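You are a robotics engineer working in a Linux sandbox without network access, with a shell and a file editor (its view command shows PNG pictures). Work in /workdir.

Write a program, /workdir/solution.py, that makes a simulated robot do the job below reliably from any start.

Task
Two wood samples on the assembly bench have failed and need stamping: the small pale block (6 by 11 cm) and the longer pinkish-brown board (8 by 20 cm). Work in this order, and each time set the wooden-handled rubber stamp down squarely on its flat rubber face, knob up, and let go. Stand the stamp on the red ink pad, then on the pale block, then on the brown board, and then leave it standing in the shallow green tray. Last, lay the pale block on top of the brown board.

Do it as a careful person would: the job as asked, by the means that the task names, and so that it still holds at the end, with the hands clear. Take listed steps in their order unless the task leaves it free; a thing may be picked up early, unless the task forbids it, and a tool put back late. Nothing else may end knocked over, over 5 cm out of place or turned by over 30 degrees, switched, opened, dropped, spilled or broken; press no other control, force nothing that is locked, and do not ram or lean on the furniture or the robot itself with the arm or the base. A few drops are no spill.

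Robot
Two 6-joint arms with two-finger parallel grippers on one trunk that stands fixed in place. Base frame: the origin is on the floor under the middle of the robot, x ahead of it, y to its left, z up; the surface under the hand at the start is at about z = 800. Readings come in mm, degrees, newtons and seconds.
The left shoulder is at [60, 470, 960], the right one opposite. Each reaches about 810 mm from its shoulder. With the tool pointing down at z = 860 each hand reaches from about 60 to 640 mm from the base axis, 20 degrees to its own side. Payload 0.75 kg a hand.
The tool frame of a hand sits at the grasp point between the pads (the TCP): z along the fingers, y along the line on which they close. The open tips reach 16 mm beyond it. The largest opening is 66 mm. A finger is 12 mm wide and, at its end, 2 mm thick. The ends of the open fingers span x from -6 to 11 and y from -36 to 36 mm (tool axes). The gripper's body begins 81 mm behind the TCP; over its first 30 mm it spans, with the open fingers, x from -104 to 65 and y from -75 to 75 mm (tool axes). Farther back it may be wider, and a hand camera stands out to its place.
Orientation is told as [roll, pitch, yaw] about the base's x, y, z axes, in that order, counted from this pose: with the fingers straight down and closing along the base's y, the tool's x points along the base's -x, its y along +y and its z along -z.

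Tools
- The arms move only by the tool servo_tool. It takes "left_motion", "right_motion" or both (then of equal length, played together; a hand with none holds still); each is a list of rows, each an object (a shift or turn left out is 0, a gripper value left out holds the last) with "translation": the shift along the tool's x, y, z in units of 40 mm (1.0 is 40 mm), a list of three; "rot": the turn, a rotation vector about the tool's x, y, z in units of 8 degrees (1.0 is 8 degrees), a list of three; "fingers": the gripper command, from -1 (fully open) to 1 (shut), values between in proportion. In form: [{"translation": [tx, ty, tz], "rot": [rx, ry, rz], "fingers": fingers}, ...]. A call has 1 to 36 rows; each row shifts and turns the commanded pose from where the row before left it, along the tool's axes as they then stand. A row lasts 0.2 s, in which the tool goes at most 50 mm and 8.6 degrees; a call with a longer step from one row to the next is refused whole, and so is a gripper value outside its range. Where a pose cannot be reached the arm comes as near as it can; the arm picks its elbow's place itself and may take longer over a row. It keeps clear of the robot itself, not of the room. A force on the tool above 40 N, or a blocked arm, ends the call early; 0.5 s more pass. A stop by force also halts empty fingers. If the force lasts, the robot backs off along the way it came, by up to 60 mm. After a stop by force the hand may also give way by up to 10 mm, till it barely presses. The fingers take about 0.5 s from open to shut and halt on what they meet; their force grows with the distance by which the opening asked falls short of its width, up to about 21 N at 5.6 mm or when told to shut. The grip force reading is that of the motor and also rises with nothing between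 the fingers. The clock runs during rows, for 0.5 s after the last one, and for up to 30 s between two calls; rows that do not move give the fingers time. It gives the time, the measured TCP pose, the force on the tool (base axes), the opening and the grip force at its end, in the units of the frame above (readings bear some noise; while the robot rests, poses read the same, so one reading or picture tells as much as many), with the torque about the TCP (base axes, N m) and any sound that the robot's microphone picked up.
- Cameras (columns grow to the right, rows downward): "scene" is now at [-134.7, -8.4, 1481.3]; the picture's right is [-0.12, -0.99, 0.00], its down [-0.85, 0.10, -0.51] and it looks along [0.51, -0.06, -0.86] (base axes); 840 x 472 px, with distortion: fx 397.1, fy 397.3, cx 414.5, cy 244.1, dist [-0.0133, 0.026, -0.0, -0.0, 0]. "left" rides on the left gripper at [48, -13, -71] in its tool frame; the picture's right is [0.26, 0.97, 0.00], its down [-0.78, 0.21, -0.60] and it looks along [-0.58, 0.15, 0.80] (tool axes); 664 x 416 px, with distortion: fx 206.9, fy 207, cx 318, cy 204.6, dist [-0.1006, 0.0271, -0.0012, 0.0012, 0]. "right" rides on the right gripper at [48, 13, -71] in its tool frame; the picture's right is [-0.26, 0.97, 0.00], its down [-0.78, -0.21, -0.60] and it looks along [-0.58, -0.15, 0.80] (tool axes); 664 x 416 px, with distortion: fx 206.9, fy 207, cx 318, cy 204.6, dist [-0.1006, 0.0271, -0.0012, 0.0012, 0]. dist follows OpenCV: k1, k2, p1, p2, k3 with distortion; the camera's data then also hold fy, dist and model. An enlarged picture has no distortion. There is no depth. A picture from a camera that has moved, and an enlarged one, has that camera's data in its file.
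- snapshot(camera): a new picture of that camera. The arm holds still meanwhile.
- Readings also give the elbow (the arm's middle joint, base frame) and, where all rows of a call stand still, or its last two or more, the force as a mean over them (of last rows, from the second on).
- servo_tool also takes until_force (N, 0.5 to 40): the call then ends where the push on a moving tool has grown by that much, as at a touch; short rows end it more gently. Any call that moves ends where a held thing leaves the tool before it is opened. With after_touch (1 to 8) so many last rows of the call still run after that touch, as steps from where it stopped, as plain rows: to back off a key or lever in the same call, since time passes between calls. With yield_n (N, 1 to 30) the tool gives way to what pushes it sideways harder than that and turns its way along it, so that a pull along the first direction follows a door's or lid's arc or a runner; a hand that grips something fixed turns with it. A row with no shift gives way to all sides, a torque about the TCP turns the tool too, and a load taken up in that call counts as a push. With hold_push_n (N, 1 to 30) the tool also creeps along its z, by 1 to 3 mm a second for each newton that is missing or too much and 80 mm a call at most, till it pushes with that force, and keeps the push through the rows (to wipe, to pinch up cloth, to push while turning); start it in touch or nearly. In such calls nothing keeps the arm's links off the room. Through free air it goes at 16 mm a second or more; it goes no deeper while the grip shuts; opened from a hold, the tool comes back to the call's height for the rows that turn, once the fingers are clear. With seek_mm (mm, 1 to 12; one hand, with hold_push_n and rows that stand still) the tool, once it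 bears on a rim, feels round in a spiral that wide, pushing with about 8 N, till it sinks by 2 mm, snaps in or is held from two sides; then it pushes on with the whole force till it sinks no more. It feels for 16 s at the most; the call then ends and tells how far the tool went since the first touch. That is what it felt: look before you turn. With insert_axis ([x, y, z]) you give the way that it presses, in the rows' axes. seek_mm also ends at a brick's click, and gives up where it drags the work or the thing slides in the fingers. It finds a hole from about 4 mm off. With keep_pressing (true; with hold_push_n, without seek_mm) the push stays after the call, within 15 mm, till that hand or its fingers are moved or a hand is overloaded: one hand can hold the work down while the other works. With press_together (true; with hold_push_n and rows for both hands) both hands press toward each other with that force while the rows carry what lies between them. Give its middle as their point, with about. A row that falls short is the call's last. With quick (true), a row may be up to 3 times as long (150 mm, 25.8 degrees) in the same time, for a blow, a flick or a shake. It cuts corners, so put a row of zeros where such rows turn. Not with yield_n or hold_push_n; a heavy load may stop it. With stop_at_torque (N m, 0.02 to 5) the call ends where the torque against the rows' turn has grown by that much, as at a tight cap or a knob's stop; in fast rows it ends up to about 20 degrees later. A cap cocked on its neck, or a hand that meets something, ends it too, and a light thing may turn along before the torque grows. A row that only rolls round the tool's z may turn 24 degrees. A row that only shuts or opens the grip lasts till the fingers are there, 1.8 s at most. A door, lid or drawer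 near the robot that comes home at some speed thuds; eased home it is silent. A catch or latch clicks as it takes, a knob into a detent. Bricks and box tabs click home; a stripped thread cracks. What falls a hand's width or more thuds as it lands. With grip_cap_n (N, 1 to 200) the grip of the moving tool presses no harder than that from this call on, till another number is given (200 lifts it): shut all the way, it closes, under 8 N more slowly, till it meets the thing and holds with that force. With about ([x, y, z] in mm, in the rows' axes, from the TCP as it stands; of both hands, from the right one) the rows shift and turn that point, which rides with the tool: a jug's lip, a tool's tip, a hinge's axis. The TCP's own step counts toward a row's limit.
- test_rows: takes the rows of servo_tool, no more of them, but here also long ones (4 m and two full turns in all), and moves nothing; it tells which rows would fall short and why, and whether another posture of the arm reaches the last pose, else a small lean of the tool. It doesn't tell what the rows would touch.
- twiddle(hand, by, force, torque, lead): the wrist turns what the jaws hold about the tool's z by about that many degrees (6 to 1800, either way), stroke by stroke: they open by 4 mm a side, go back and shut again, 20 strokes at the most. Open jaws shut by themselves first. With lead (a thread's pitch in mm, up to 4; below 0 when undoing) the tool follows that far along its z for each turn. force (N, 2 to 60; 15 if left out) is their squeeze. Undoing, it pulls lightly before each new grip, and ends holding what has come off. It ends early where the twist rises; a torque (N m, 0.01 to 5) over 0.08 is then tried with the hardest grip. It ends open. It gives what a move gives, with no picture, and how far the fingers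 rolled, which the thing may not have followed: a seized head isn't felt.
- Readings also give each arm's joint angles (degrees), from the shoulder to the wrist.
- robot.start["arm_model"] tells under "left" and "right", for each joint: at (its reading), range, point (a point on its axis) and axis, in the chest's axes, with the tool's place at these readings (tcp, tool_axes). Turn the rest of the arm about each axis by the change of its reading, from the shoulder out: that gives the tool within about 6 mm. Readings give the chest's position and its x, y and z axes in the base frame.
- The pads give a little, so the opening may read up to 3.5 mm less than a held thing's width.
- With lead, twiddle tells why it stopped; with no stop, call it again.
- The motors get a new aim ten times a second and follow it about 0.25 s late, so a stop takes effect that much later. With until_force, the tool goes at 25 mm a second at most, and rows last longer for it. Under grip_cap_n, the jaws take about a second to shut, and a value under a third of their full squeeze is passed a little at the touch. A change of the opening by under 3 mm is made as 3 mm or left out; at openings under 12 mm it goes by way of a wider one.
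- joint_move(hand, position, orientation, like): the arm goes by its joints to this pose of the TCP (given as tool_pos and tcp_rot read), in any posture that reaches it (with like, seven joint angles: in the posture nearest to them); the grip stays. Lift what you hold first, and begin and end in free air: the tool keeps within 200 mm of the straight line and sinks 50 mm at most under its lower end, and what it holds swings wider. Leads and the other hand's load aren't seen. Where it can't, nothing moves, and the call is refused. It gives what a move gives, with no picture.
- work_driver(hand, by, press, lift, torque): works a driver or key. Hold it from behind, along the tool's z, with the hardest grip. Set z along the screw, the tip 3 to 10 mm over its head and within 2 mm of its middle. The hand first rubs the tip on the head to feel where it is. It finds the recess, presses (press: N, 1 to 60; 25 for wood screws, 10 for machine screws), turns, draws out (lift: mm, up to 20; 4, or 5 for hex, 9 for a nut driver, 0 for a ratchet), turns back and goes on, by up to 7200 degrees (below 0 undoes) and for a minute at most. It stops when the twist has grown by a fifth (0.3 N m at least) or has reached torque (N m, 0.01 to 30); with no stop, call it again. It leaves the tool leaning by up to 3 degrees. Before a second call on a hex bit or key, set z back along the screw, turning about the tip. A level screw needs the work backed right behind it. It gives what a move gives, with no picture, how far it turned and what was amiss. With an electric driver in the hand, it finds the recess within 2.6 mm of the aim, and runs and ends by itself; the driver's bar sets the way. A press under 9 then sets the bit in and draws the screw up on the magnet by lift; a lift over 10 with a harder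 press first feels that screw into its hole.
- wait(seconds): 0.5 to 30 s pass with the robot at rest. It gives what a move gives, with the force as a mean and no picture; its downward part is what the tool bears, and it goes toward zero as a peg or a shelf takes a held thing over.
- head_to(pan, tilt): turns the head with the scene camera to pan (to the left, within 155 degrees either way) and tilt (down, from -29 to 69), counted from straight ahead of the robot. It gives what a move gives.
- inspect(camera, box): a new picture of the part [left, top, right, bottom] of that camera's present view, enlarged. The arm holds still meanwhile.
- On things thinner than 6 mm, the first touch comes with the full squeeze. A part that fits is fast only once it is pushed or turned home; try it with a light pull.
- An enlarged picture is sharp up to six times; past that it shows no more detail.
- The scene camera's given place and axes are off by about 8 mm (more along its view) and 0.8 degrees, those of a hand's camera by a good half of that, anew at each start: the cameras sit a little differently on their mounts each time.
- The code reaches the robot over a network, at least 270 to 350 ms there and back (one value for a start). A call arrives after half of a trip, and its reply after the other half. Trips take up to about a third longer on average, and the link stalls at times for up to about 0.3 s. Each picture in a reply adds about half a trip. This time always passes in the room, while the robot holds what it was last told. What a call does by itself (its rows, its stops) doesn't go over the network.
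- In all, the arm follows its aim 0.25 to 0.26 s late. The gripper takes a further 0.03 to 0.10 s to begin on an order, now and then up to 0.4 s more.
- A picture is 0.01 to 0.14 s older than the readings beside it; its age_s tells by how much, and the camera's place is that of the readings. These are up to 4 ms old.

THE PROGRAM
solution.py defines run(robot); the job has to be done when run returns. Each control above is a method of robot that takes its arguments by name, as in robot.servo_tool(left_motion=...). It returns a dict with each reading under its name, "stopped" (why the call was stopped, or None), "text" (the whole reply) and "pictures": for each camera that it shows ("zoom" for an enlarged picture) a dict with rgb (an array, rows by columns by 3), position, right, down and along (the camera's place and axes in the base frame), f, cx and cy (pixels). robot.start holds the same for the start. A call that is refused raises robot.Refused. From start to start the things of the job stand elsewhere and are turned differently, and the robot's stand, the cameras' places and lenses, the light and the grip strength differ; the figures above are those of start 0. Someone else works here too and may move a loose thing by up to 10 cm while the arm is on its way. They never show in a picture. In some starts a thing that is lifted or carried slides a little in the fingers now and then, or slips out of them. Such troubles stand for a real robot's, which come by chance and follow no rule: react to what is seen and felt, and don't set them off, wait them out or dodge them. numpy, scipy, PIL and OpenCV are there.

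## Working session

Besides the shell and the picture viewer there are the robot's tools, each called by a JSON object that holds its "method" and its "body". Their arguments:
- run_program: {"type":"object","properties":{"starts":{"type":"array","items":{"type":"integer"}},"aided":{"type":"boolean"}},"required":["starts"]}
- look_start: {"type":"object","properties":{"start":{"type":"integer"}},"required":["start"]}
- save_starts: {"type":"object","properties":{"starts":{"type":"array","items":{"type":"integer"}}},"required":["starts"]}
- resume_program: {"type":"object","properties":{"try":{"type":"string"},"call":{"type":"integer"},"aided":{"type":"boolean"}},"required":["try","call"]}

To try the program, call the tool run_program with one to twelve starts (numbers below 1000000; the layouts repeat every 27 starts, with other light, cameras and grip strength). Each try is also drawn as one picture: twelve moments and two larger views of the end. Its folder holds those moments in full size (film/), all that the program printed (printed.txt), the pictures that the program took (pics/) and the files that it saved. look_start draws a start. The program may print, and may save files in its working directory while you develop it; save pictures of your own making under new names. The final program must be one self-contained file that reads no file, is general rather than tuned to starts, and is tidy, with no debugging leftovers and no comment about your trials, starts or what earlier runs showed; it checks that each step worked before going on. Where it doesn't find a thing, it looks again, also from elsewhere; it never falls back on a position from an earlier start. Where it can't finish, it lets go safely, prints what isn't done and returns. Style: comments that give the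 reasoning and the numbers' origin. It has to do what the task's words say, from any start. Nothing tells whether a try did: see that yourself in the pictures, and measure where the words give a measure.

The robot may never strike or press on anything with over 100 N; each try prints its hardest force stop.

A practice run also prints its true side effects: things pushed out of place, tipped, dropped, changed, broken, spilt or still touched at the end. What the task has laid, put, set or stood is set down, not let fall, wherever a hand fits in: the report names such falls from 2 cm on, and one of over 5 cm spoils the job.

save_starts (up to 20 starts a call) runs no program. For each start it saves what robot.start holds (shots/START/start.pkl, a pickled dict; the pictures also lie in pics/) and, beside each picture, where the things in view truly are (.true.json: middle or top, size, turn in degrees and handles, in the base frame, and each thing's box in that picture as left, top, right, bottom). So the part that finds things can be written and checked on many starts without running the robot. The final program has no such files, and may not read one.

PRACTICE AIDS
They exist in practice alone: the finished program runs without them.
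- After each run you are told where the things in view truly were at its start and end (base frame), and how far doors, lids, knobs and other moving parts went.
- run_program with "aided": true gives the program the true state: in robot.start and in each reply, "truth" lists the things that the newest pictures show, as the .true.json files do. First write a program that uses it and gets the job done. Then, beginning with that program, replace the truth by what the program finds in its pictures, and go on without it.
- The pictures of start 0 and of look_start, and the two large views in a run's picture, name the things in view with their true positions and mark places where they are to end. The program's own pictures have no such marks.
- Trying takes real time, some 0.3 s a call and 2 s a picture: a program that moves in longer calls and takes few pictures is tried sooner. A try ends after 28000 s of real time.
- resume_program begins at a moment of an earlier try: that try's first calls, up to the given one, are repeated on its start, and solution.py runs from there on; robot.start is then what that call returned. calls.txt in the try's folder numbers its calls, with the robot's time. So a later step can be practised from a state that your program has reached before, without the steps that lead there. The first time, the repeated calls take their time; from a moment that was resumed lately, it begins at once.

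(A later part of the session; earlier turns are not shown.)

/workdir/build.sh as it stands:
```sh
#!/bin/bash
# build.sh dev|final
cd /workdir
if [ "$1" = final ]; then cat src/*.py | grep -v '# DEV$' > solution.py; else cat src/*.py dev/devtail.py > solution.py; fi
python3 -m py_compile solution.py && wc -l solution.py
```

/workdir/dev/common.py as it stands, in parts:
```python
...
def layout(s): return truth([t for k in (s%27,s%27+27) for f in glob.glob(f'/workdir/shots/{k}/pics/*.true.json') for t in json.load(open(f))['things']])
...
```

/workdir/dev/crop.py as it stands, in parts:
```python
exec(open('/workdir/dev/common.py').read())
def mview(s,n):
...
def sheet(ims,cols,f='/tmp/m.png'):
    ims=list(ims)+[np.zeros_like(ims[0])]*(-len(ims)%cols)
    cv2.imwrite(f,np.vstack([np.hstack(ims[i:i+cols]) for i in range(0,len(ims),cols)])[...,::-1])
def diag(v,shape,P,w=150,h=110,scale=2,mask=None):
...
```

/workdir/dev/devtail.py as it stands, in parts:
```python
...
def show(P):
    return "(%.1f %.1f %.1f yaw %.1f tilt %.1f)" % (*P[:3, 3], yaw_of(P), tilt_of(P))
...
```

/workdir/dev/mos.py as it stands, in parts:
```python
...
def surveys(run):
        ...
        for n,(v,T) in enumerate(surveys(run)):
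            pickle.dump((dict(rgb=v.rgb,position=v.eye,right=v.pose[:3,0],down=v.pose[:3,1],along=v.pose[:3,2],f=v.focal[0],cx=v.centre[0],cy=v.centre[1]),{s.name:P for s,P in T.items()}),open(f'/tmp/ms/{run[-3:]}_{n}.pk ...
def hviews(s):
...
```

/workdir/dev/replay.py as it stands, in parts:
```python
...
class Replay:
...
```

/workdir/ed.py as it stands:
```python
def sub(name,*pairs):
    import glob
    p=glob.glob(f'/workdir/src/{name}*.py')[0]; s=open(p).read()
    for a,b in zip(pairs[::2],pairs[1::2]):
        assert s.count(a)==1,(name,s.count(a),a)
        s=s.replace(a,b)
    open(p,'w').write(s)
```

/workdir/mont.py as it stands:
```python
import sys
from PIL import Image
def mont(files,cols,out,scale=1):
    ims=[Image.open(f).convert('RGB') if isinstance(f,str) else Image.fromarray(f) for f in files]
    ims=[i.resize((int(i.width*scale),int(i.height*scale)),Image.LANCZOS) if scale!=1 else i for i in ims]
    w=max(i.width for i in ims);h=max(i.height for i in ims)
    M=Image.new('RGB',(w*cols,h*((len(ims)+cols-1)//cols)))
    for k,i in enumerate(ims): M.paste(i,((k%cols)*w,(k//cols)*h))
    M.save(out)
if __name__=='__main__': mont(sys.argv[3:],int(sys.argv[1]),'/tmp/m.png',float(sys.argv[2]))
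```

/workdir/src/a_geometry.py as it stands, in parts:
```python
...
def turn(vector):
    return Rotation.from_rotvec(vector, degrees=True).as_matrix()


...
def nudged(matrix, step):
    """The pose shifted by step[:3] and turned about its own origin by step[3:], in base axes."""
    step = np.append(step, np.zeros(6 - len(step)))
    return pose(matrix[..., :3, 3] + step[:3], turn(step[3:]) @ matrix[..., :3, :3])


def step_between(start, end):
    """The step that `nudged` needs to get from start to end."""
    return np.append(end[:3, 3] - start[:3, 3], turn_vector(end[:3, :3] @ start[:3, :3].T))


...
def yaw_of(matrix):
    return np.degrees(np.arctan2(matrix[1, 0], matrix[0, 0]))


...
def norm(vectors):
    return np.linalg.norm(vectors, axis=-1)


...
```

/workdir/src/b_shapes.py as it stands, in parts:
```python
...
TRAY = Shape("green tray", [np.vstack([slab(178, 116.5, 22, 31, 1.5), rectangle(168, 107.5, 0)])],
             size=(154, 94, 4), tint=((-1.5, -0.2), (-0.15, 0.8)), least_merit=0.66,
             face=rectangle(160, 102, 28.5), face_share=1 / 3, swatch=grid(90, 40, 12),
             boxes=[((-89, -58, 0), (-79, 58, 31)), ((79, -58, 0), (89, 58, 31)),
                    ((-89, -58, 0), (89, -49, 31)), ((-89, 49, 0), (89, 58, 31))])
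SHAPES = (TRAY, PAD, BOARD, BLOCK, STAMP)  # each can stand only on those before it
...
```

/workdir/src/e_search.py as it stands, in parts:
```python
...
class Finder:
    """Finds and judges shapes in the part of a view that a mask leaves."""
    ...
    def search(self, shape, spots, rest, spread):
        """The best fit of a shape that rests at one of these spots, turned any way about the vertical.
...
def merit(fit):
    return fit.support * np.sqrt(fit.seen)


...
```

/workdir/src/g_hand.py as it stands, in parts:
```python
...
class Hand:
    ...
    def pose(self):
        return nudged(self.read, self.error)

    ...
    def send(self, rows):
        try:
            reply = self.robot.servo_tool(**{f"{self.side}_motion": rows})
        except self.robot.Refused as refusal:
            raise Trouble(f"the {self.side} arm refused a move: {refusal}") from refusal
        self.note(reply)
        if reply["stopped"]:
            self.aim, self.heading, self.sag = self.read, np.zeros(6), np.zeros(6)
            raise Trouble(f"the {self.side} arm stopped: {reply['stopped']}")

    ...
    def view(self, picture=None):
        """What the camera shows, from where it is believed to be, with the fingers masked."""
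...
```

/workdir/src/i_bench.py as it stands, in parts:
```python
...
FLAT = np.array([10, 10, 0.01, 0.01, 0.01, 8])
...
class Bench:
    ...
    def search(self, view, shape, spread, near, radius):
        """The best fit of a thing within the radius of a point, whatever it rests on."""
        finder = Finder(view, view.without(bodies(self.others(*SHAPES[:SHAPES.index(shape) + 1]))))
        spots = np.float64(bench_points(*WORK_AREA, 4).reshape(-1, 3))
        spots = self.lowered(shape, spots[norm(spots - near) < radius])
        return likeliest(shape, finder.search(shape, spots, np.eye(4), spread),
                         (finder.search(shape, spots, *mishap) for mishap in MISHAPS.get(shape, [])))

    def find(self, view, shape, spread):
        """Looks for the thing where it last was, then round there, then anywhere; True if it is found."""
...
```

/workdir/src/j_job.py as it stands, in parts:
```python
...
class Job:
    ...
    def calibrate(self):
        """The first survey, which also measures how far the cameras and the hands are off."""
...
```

```bash
cd /workdir/dev && cat replay.py; cat collect.py | head -40
```

```text
import sys,pickle,os,runpy
def load(d):
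    import json; out=[(n,{},r) for n,r in map(json.loads,open(f'/workdir/runs/{d}/replies.txt'))]
    import glob; from PIL import Image; import numpy as np
    files=sorted(glob.glob(f'/workdir/runs/{d}/pics/*.png'),key=lambda f:int(os.path.basename(f).split('_')[0])); rd=lambda f:np.array(Image.open(f).convert('RGB'))
    for c,p in out[0][2]['pictures'].items(): p['rgb']=rd(f'/workdir/runs/{d}/pics/000_{c}.png')
    files=[f for f in files if not os.path.basename(f).startswith('000')]
    for n,k,r in out[1:]:
        for c,p in r['pictures'].items():
            f=files.pop(0); assert f.endswith(c+'.png'),(f,c); p['rgb']=rd(f)
    return out
class Replay:
    replay=True
    class Refused(Exception): pass
    def __init__(s,L): s.L=L; s.start=L[0][2]; s.i=0
    def __getattr__(s,name):
        def call(**k):
            s.i+=1
            if s.i>=len(s.L) or s.L[s.i][0]!=name: print('REPLAY ENDS at',s.i,name); sys.exit()
            return s.L[s.i][2]
        return call
if __name__=='__main__':
    L=load(sys.argv[1]); os.makedirs('/tmp/rp',exist_ok=True); os.chdir('/tmp/rp')
    runpy.run_path('/workdir/solution.py')['run'](Replay(L))
# replays a run with its own solution.py and saves the hand views with the fitted poses
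import sys,pickle,os,importlib.util,numpy as np
spec=importlib.util.spec_from_file_location('replay','/workdir/dev/replay.py'); rp=importlib.util.module_from_spec(spec); spec.loader.exec_module(rp)
for run in sys.argv[1:]:
    L=rp.load(run); os.makedirs(f'/tmp/rp{run}',exist_ok=True); os.chdir(f'/tmp/rp{run}')
    G={}; exec(compile(open(f'/workdir/runs/{run}/solution.py').read(),'s','exec'),G); G['dump']=lambda *a:None
    Job=G['Job']; out=[]; last=[None]; look=Job.look
    def lk(self,*a): last[0]=look(self,*a); return last[0]
    def wrap(name):
        f=getattr(Job,name)
        def g(self,hand,*a):
            f(self,hand,*a); sh=a[0] if a else hand.held; v=last[0]
            out.append(dict(kind=name,shape=sh.name,rgb=v.rgb,pose=v.pose,clear=v.clear,focal=v.focal,centre=v.centre,dist=v.distortion,things={s.name:P for s,P in self.bench.things.items()}))
        setattr(Job,name,g)
    Job.look=lk; wrap('sight'); wrap('sight_held')
    try: G['run'](rp.Replay(L))
    except SystemExit: pass
    os.makedirs('/tmp/hv',exist_ok=True); pickle.dump(out,open(f'/tmp/hv/{run[-3:]}.pkl','wb')); print(run,len(out))
```

```bash
cd /workdir/dev && cat > cal.py <<'E'
# first survey of replayed runs, with the scene camera's given pose made worse
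import sys,importlib.util
exec(open('/workdir/dev/common.py').read())
spec=importlib.util.spec_from_file_location('replay','/workdir/dev/replay.py'); rp=importlib.util.module_from_spec(spec); spec.loader.exec_module(rp)
from PIL import Image
def load(d,n=16):
    out=[(a,{},r) for a,r in map(json.loads,open(f'/workdir/runs/{d}/replies.txt').readlines()[:n+6])]
    files=sorted(glob.glob(f'/workdir/runs/{d}/pics/*.png'),key=lambda f:int(os.path.basename(f).split('_')[0])); rd=lambda f:np.array(Image.open(f).convert('RGB'))
    for c,p in out[0][2]['pictures'].items(): p['rgb']=rd(f'/workdir/runs/{d}/pics/000_{c}.png')
    files=[f for f in files if not os.path.basename(f).startswith('000')]
    for a,k,r in out[1:]:
        for c,p in r['pictures'].items(): p['rgb']=rd(files.pop(0))
    return out
lines=[]
def log(*a): lines.append(' '.join(map(str,a)))
for run in sys.argv[2:]:
  for dz in eval(sys.argv[1]):
    L=load(run); lines.clear(); t=time.time()
    L=[L[0]]+[x for x in L[1:] if x[0]!='servo_tool']
    for a,k,r in L:
        if 'zoom' in r['pictures']: r['pictures']['zoom']['position']=np.array(r['pictures']['zoom']['position'])+(0,0,dz)
    j=Job(rp.Replay(L)); j.calibrate()
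    S=[l for l in lines if l.startswith('survey')]
    m=lambda l:l.split()[-2]
    T=layout(int(run.split('start')[1]))
    err=max(norm((j.bench.things[s][:2,3]-T[s][:2,3])) if s in j.bench.things else 999 for s in SHAPES)
    print(run[-3:],dz,' '.join(map(m,S[:5])),'|',' '.join(map(m,S[5:])),'|',[l for l in lines if l.startswith('level')][0].replace('np.float64','')[:75],'err %.1f'%err,'%.0fs'%(time.time()-t),flush=True)
E
(timeout 570 python3 cal.py "(0,)" 015_start11{3,4,5,6,7,8,9} 015_start120 > /tmp/c0.txt 2>&1 & timeout 570 python3 cal.py "(-12,12)" 015_start11{6,7,9} 011_start10{0,1} > /tmp/c1.txt 2>&1; wait); cat /tmp/c0.txt /tmp/c1.txt
```

```text
113 0 0.94 0.98 1.00 0.97 0.93 | 0.91 0.98 1.00 0.82 0.95 | level 2 [ 0.    0.   -3.61 -0.81 -0.1   0.  ] [(2.5948452281163554), (4.630 err 8.0 29s
114 0 0.93 1.00 0.98 0.97 0.91 | 0.94 1.00 0.99 0.97 0.89 | level 2 [ 0.    0.   -4.59 -0.46  0.42 -0.  ] [(3.874394047781493), (5.3120 err 3.1 28s
115 0 0.95 0.97 0.98 0.97 0.95 | 0.95 0.98 0.99 0.97 0.93 | level 2 [ 0.    0.   -5.59  0.07 -0.56  0.  ] [(4.074079533605413), (7.0983 err 10.4 31s
116 0 0.96 0.97 0.92 0.97 0.95 | 0.96 0.97 0.93 0.97 0.91 | level 2 [ 0.    0.    7.53 -0.85  0.05  0.  ] [(-8.870100873870456), (-6.18 err 5.8 31s
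117 0 0.96 0.97 0.98 0.97 0.94 | 0.96 0.97 0.99 0.97 0.93 | level 2 [ 0.    0.   17.4   0.2   0.34 -0.  ] [(-18.218443288441563), (-16. err 4.2 27s
118 0 0.96 0.98 1.00 0.97 0.93 | 0.94 0.98 1.00 0.97 0.91 | level 2 [ 0.    0.   -0.13 -0.37  0.17 -0.  ] [(-2.051964597306778), (2.319 err 14.7 26s
119 0 0.83 0.99 0.94 0.98 0.84 | 0.83 0.99 0.95 0.98 0.84 | level 2 [  0.     0.   -10.78  -0.08   0.29  -0.  ] [(10.00597636929092), ( err 5.3 26s
120 0 0.94 0.97 0.93 0.97 0.93 | 0.91 0.97 0.94 0.96 0.93 | level 2 [ 0.    0.    0.38 -0.07  0.38  0.  ] [(-1.7437774789442528), (0.97 err 10.9 25s
116 -12 0.97 0.97 0.92 0.97 0.95 | 0.96 0.97 0.93 0.97 0.91 | level 2 [ 0.    0.   19.37 -0.8   0.05  0.  ] [(-20.454287219720868), (-18. err 5.9 30s
116 12 0.96 0.97 0.94 0.97 0.90 | 0.96 0.97 0.93 0.98 0.91 | level 2 [ 0.    0.   -4.44 -0.79  0.08  0.  ] [(3.384530546414453), (5.4888 err 6.1 29s
117 -12 0.96 0.97 0.98 0.97 0.94 | 0.96 0.97 0.97 0.97 0.93 | level 2 [ 0.    0.   29.21  0.23  0.34 -0.  ] [(-29.943629118072977), (-28. err 4.2 27s
117 12 0.96 0.97 0.98 0.97 0.93 | 0.96 0.97 0.99 0.97 0.93 | level 2 [ 0.    0.    4.98  0.24  0.31 -0.  ] [(-5.712417930135075), (-4.23 err 4.5 26s
119 -12 0.83 0.99 0.94 0.98 0.82 | 0.83 0.99 0.95 0.98 0.84 | level 2 [ 0.    0.    1.07 -0.06  0.3  -0.  ] [(-1.8124715682383794), (-0.3 err 5.4 29s
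119 12 0.83 0.99 0.94 0.98 0.82 | 0.83 0.99 0.95 0.98 0.84 | level 2 [  0.     0.   -22.62  -0.07   0.32  -0.  ] [(21.81567610152308), ( err 5.1 27s
Traceback (most recent call last):
  File "/workdir/dev/cal.py", line 18, in <module>
    L=load(run); lines.clear(); t=time.time()
  File "/workdir/dev/cal.py", line 7, in load
    out=[(a,{},r) for a,r in map(json.loads,open(f'/workdir/runs/{d}/replies.txt').readlines()[:n+6])]
                                            ~~~~^^^^^^^^^^^^^^^^^^^^^^^^^^^^^^^^^^
FileNotFoundError: [Errno 2] No such file or directory: '/workdir/runs/011_start100/replies.txt'
```

```bash
cd /workdir && python3 - <<'E'
from ed import sub
sub('i_', """        self.correction = step_between(given, view.pose)
""", """        self.correction = step_between(given, view.pose)
        self.things, self.lost = {}, {}  # they were placed by the uncorrected camera
""")
print('ok')
E
./build.sh dev; cd dev; (timeout 570 python3 cal.py "(0,)" 015_start11{3,4,5,6,7,8,9} 015_start120 > /tmp/c0.txt 2>&1 & timeout 570 python3 cal.py "(0,)" 012_start1{06,07,27,28} 014_start1{08,10,11,12} > /tmp/c1.txt 2>&1; wait); cat /tmp/c0.txt /tmp/c1.txt
```

```text
ok
1500 solution.py
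113 0 0.94 0.98 1.00 0.97 0.93 | 0.91 0.98 1.00 0.98 0.63 | level 2 [ 0.    0.   -3.61 -0.81 -0.1   0.  ] [(2.5948452281163554), (4.630 err 999.0 39s
114 0 0.93 1.00 0.98 0.97 0.91 | 0.93 1.00 0.99 0.97 0.93 | level 2 [ 0.    0.   -4.59 -0.46  0.42 -0.  ] [(3.874394047781493), (5.3120 err 3.0 39s
115 0 0.95 0.97 0.98 0.97 0.95 | 0.95 0.97 1.00 0.97 0.93 | level 2 [ 0.    0.   -5.59  0.07 -0.56  0.  ] [(4.074079533605413), (7.0983 err 10.4 39s
116 0 0.96 0.97 0.92 0.97 0.95 | 0.96 0.97 0.93 0.97 0.91 | level 2 [ 0.    0.    7.53 -0.85  0.05  0.  ] [(-8.870100873870456), (-6.18 err 5.8 40s
117 0 0.96 0.97 0.98 0.97 0.94 | 0.96 0.97 0.99 0.97 0.93 | level 2 [ 0.    0.   17.4   0.2   0.34 -0.  ] [(-18.218443288441563), (-16. err 4.2 40s
118 0 0.96 0.98 1.00 0.97 0.93 | 0.94 0.98 1.00 0.97 0.92 | level 2 [ 0.    0.   -0.13 -0.37  0.17 -0.  ] [(-2.051964597306778), (2.319 err 14.7 43s
119 0 0.83 0.99 0.94 0.98 0.84 | 0.83 0.99 0.95 0.98 0.84 | level 2 [  0.     0.   -10.78  -0.08   0.29  -0.  ] [(10.00597636929092), ( err 5.2 41s
120 0 0.94 0.97 0.93 0.97 0.93 | 0.91 0.97 0.94 0.96 0.93 | level 2 [ 0.    0.    0.38 -0.07  0.38  0.  ] [(-1.7437774789442528), (0.97 err 10.9 41s
Traceback (most recent call last):
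  File "/workdir/dev/cal.py", line 18, in <module>
    L=load(run); lines.clear(); t=time.time()
  File "/workdir/dev/cal.py", line 7, in load
    out=[(a,{},r) for a,r in map(json.loads,open(f'/workdir/runs/{d}/replies.txt').readlines()[:n+6])]
                                            ~~~~^^^^^^^^^^^^^^^^^^^^^^^^^^^^^^^^^^
FileNotFoundError: [Errno 2] No such file or directory: '/workdir/runs/012_start106/replies.txt'
```

```bash
cd /workdir/dev && ls ../runs/012_start106 ../runs/014_start108 | head -20 | tr '\n' ' '; cat > /tmp/t2.py <<'E'
exec(open('/workdir/dev/mos.py').read())
S=surveys('015_start113'); v,T=S[0]
b=Bench(None); b.things=dict(T); print(show(b.things.pop(TRAY)))
of=Finder.fit
def fit(self,shape,guess,spread,slack):
    r=of(self,shape,guess,spread,slack); print('   ',show(guess),show(r.pose),round(r.support,2),round(r.seen,2)); return r
Finder.fit=fit
v.pose=nudged(v.pose,(0,0,-0.2,0,0,0))
b.find(v,TRAY,FLAT)
E
python3 /tmp/t2.py
```

```text
../runs/012_start106: calls.txt d01.jpg d02.jpg d03.jpg d04.jpg d05.jpg d06.jpg d07.jpg d08.jpg d09.jpg d10.jpg d11.jpg d12.jpg d13.jpg d14.jpg d15.jpg d16.jpg d17.jpg d18.jpg (491.6 -179.7 800.0 yaw 19.7 tilt 0.0)
    (490.0 -180.0 800.0 yaw 21.7 tilt 0.0) (491.9 -179.8 800.0 yaw 19.7 tilt 0.0) 0.95 1.0
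    (494.0 -188.0 800.0 yaw 29.9 tilt 0.0) (494.6 -188.7 800.0 yaw 27.8 tilt 0.0) 0.37 1.0
    (482.0 -168.0 800.0 yaw 32.6 tilt 0.0) (482.4 -168.2 800.0 yaw 31.7 tilt 0.0) 0.33 1.0
    (490.0 -172.0 800.0 yaw 5.4 tilt 0.0) (489.7 -171.2 800.0 yaw 6.2 tilt 0.0) 0.34 1.0
    (450.0 -196.0 800.0 yaw 21.7 tilt 0.0) (447.4 -195.7 800.0 yaw 19.8 tilt 0.0) 0.49 1.0
    (450.0 -180.0 800.0 yaw 8.1 tilt 0.0) (450.0 -181.1 800.0 yaw 8.4 tilt 0.0) 0.28 0.96
    (490.0 -172.0 800.0 yaw 38.0 tilt 0.0) (490.5 -171.4 800.0 yaw 38.2 tilt 0.0) 0.26 1.0
    (482.0 -168.0 800.0 yaw 0.0 tilt 0.0) (481.9 -168.0 800.0 yaw 0.8 tilt 0.0) 0.27 1.0
    (582.0 76.0 800.0 yaw 40.7 tilt 0.0) (580.9 72.7 800.0 yaw 41.8 tilt 0.0) 0.22 0.85
    (490.0 -212.0 800.0 yaw 103.1 tilt 0.0) (489.4 -212.4 800.0 yaw 102.4 tilt 0.0) 0.29 1.0
    (478.0 -212.0 800.0 yaw 105.8 tilt 0.0) (480.8 -212.8 800.0 yaw 105.2 tilt 0.0) 0.3 1.0
    (534.0 532.0 800.0 yaw 92.3 tilt 0.0) (536.1 532.8 800.0 yaw 88.8 tilt 0.0) 0.2 1.0
    (491.9 -179.8 800.0 yaw 19.7 tilt 0.0) (491.9 -179.8 800.0 yaw 19.7 tilt 0.0) 0.95 1.0
survey green tray (491.9 -179.8 800.0 yaw 19.7 tilt 0.0) 0.95 1.00
```

```bash
cd /workdir/dev && sed -e 's/^lines=\[\]/lines=[]\nof=Finder.fit\ndef fit(self,shape,guess,spread,slack):\n    r=of(self,shape,guess,spread,slack)\n    if shape is TRAY: print("   ",show(guess),show(r.pose),round(r.support,2),round(r.seen,2))\n    return r\nFinder.fit=fit/' cal.py > /tmp/cal2.py && python3 /tmp/cal2.py "(0,)" 015_start113 | tail -19
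```

```text
    (487.4 -169.0 803.4 yaw 19.3 tilt 0.7) (487.1 -168.9 803.7 yaw 19.3 tilt 0.8) 0.93 1.0
    (494.0 -184.0 800.0 yaw 19.0 tilt 0.0) (494.5 -187.5 800.0 yaw 19.7 tilt 0.0) 0.63 1.0
    (486.0 -176.0 800.0 yaw 10.9 tilt 0.0) (486.9 -176.4 800.0 yaw 11.2 tilt 0.0) 0.42 1.0
    (490.0 -176.0 800.0 yaw 27.1 tilt 0.0) (490.9 -176.2 800.0 yaw 23.1 tilt 0.0) 0.53 1.0
    (454.0 -176.0 800.0 yaw 21.7 tilt 0.0) (454.4 -175.1 800.0 yaw 19.9 tilt 0.0) 0.27 1.0
    (482.0 -168.0 800.0 yaw 32.6 tilt 0.0) (482.3 -168.3 800.0 yaw 31.8 tilt 0.0) 0.32 1.0
    (454.0 -188.0 800.0 yaw 13.6 tilt 0.0) (455.1 -187.4 800.0 yaw 14.0 tilt 0.0) 0.25 1.0
    (454.0 -188.0 800.0 yaw 29.9 tilt 0.0) (455.3 -186.6 800.0 yaw 30.4 tilt 0.0) 0.27 1.0
    (482.0 -168.0 800.0 yaw 0.0 tilt 0.0) (481.9 -168.0 800.0 yaw 0.9 tilt 0.0) 0.28 1.0
    (582.0 76.0 800.0 yaw 40.7 tilt 0.0) (580.8 72.5 800.0 yaw 41.8 tilt 0.0) 0.23 0.86
    (486.0 -216.0 800.0 yaw 114.0 tilt 0.0) (485.4 -213.3 800.0 yaw 109.6 tilt 0.0) 0.48 1.0
    (478.0 -212.0 800.0 yaw 105.8 tilt 0.0) (479.8 -212.2 800.0 yaw 104.6 tilt 0.0) 0.26 1.0
    (474.0 -168.0 800.0 yaw 179.1 tilt 0.0) (476.0 -168.8 800.0 yaw 179.5 tilt 0.0) 0.29 0.98
    (494.5 -187.5 800.0 yaw 19.7 tilt 0.0) (494.5 -187.5 800.0 yaw 19.7 tilt 0.0) 0.63 1.0
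    (498.3 -186.1 800.0 yaw 19.7 tilt 0.0) (497.5 -186.4 800.0 yaw 19.7 tilt 0.0) 0.46 1.0
    (490.7 -188.8 800.0 yaw 19.7 tilt 0.0) (488.6 -189.6 800.0 yaw 19.7 tilt 0.0) 0.52 1.0
    (493.2 -183.7 800.0 yaw 19.7 tilt 0.0) (493.5 -184.6 800.0 yaw 19.7 tilt 0.0) 0.55 1.0
    (495.9 -191.3 800.0 yaw 19.7 tilt 0.0) (495.5 -190.3 800.0 yaw 19.7 tilt 0.0) 0.52 1.0
113 0 0.94 0.98 1.00 0.97 0.93 | 0.91 0.98 1.00 0.98 0.63 | level 2 [ 0.    0.   -3.61 -0.81 -0.1   0.  ] [(4.630130988522296), (2.5948 err 999.0 41s
```

```bash
cd /workdir && python3 - <<'E'
from ed import sub
sub('e_', '''        """A fit, tried again from 4 mm off to each side: a thing's twin edges can trap it."""
        best = self.fit(shape, guess, spread, slack)
        if best.support > 0.9:
            return best
        hops = (self.fit(shape, nudged(best.pose, turn((0, 0, yaw_of(best.pose))) @ hop), spread, 3)
                for hop in ((4, 0, 0), (-4, 0, 0), (0, 4, 0), (0, -4, 0)))
        return max([best, *hops], key=merit)
''', '''        """A fit, tried again from each side: twin edges, 4 to 8 mm apart, can trap it."""
        best = self.fit(shape, guess, spread, slack)
        for hop in (4, 8, 4):
            if best.support > 0.9:
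                break
            other = max((self.fit(shape, nudged(best.pose, turn((0, 0, yaw_of(best.pose) + way)) @ (hop, 0, 0)),
                                  spread, 3) for way in range(0, 360, 90)), key=merit)
            if merit(other) > merit(best) + 0.03:  # less is a matter of chance
                best = other
        return best
''')
print('ok')
E
./build.sh dev; cd dev; cat > srch.py <<'E'
# fresh searches in many surveys, with small shifts of the camera, against the logged poses
exec(open('/workdir/dev/mos.py').read())
def log(*a): pass
rng=np.random.default_rng(1)
for run in sys.argv[1:]:
    S=surveys(run); out=[]; t=time.time()
    for v,T in S[::2]:
        d=np.append(rng.uniform(-2,2,2),rng.uniform(-3,3)); v.pose=nudged(v.pose,d)
        for sh in reversed(SHAPES):
            b=Bench(None); b.things={k:nudged(P,d*(1,1,0)) for k,P in T.items()}; P=b.things.pop(sh)
            f=b.search(v,sh,FLAT,P[:3,3]+np.append(rng.uniform(-60,60,2),0),130)
            e=norm(f.pose[:3,3]-P[:3,3])
            out.append('%s%.2f/%.0f'%('!' if e>5 or merit(f)<sh.least_merit+.08 else '',merit(f),e))
        out.append('|')
    print(run[-3:],' '.join(out),'%.0fs'%(time.time()-t),flush=True)
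E
(timeout 570 python3 srch.py 015_start11{3,4,5,6,7,8} > /tmp/c0.txt 2>&1 & timeout 570 python3 srch.py 015_start119 015_start120 012_start1{07,27,28} > /tmp/c1.txt 2>&1; wait); cat /tmp/c0.txt /tmp/c1.txt
```

```text
ok
1503 solution.py
113 0.92/1 0.98/1 1.00/1 0.97/2 0.93/2 | 0.91/0 0.91/0 1.00/0 0.97/0 0.95/0 | 0.90/2 0.99/1 1.00/1 0.97/2 0.94/1 | 14s
114 0.92/2 1.00/2 0.97/2 0.97/2 0.83/1 | 0.94/1 0.92/1 0.98/2 0.97/2 0.93/2 | !0.30/60 0.99/1 0.97/1 0.97/1 0.80/1 | 0.92/1 !0.51/126 0.98/1 0.97/1 0.86/1 | 27s
115 0.95/1 0.97/1 0.98/1 0.92/2 0.95/2 | 0.93/1 0.90/1 0.99/1 0.97/2 0.93/2 | 0.96/1 0.98/1 0.99/1 0.97/1 0.93/1 | 12s
116 0.96/2 0.98/3 0.88/1 0.97/2 !0.91/9 | 0.90/2 0.85/1 0.92/1 0.97/1 0.91/1 | 0.95/3 0.97/2 0.94/2 0.97/2 0.95/3 | 13s
117 0.96/1 0.97/1 0.99/0 0.97/1 0.94/0 | 0.93/2 0.90/2 0.99/2 0.96/3 0.94/2 | 0.88/1 0.97/1 0.98/1 0.97/1 0.94/1 | 13s
118 0.93/3 0.98/3 1.00/2 0.97/4 0.87/4 | 0.94/1 0.91/1 0.99/1 0.97/1 0.88/1 | 0.96/0 0.98/0 0.99/0 0.97/0 0.93/0 | 12s
119 0.83/2 0.99/2 0.95/2 0.98/2 0.84/3 | 0.95/0 0.92/0 0.94/0 0.98/0 0.85/1 | 0.85/2 0.99/2 0.95/2 0.98/2 0.84/3 | 14s
120 0.94/2 0.97/1 0.94/2 0.97/2 0.93/2 | 0.94/2 0.85/2 0.88/1 0.97/2 0.92/2 | 0.92/1 0.97/0 0.95/1 0.96/1 0.92/1 | 0.89/1 0.99/1 0.93/1 0.96/1 0.91/1 | 19s
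107 0.97/2 0.97/2 0.98/2 0.96/4 0.95/3 | 0.96/0 0.90/0 0.99/0 0.96/0 0.87/0 | 0.97/0 0.97/1 0.99/1 0.96/1 0.91/1 | 0.97/3 0.99/2 0.98/2 0.96/2 0.91/3 | 18s
127 0.89/2 0.98/1 0.96/2 0.97/2 0.85/2 | 0.93/1 0.90/1 0.94/1 0.97/2 0.93/1 | 0.95/1 0.98/1 0.95/1 0.97/1 0.91/1 | 0.95/2 0.97/2 0.96/3 0.97/3 0.93/3 | 18s
128 0.94/0 0.98/0 1.00/1 0.92/1 0.78/1 | 0.92/2 0.92/2 0.99/3 0.97/3 0.94/3 | 0.94/0 0.98/0 1.00/1 0.97/1 0.79/1 | 0.92/1 0.99/0 0.99/0 0.97/0 0.80/0 | 18s
```

```bash
cd /workdir/dev && cat > /tmp/t3.py <<'E'
exec(open('/workdir/dev/mos.py').read())
ims=[]
for run in ('015_start116','012_start128','015_start119','015_start114'):
    v,T=surveys(run)[0]; f=Finder(v,v.clear); P=T[TRAY]
    for dx in (-8,-4,0,4,8):
        print(run,dx,[ (round(r.support,2).item(),round(norm(r.pose[:3,3]-P[:3,3]).item())) for dy in (-8,-4,0,4,8) for r in [f.fit(TRAY,P@pose((dx,dy,0)),FLAT,3)]])
    ims.append(diag(v,TRAY,P,w=200,h=150,scale=2))
sheet(ims,2)
E
python3 /tmp/t3.py; grep "survey green" ../runs/015_start116/log.txt
```

```text
015_start116 -8 [(0.78, 10), (0.78, 10), (0.73, 7), (0.55, 8), (0.56, 10)]
015_start116 -4 [(0.91, 7), (0.91, 7), (0.81, 1), (0.66, 4), (0.63, 7)]
015_start116 0 [(0.91, 7), (0.91, 7), (0.81, 1), (0.62, 3), (0.62, 7)]
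015_start116 4 [(0.73, 8), (0.73, 8), (0.61, 3), (0.47, 4), (0.44, 7)]
015_start116 8 [(0.72, 13), (0.72, 13), (0.63, 11), (0.48, 11), (0.49, 13)]
012_start128 -8 [(0.4, 12), (0.36, 12), (0.45, 10), (0.33, 11), (0.24, 13)]
012_start128 -4 [(0.72, 8), (0.68, 7), (0.78, 1), (0.43, 4), (0.49, 8)]
012_start128 0 [(0.72, 8), (0.56, 5), (0.78, 1), (0.58, 4), (0.5, 7)]
012_start128 4 [(0.72, 8), (0.78, 1), (0.78, 1), (0.58, 4), (0.5, 8)]
012_start128 8 [(0.68, 10), (0.7, 7), (0.7, 7), (0.51, 8), (0.45, 10)]
015_start119 -8 [(0.31, 11), (0.69, 7), (0.68, 7), (0.7, 9), (0.69, 9)]
015_start119 -4 [(0.45, 8), (0.84, 0), (0.84, 0), (0.83, 5), (0.83, 5)]
015_start119 0 [(0.45, 8), (0.84, 0), (0.84, 0), (0.83, 5), (0.83, 5)]
015_start119 4 [(0.36, 7), (0.67, 3), (0.67, 3), (0.63, 6), (0.63, 6)]
015_start119 8 [(0.25, 10), (0.61, 6), (0.61, 6), (0.58, 8), (0.58, 8)]
015_start114 -8 [(0.46, 11), (0.46, 11), (0.63, 10), (0.64, 10), (0.61, 12)]
015_start114 -4 [(0.48, 9), (0.48, 9), (0.68, 6), (0.68, 6), (0.63, 10)]
015_start114 0 [(0.65, 6), (0.65, 6), (0.86, 1), (0.86, 1), (0.77, 7)]
015_start114 4 [(0.47, 7), (0.47, 7), (0.65, 4), (0.65, 4), (0.62, 8)]
015_start114 8 [(0.42, 9), (0.42, 9), (0.57, 7), (0.57, 7), (0.52, 10)]
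survey green tray (533.0 -115.4 800.0 yaw 13.7 tilt 0.0) 0.84 1.00
survey green tray (538.2 -120.3 800.0 yaw 13.8 tilt 0.0) 0.81 1.00
survey green tray (540.0 -127.9 800.0 yaw 13.9 tilt 0.0) 0.91 1.00
survey green tray (540.0 -127.9 800.0 yaw 13.9 tilt 0.0) 0.91 1.00
survey green tray (540.1 -127.9 800.0 yaw 13.9 tilt 0.0) 0.91 1.00
survey green tray (540.1 -127.9 800.0 yaw 13.9 tilt 0.0) 0.91 1.00
survey green tray (540.1 -127.9 800.0 yaw 13.9 tilt 0.0) 0.91 1.00
```

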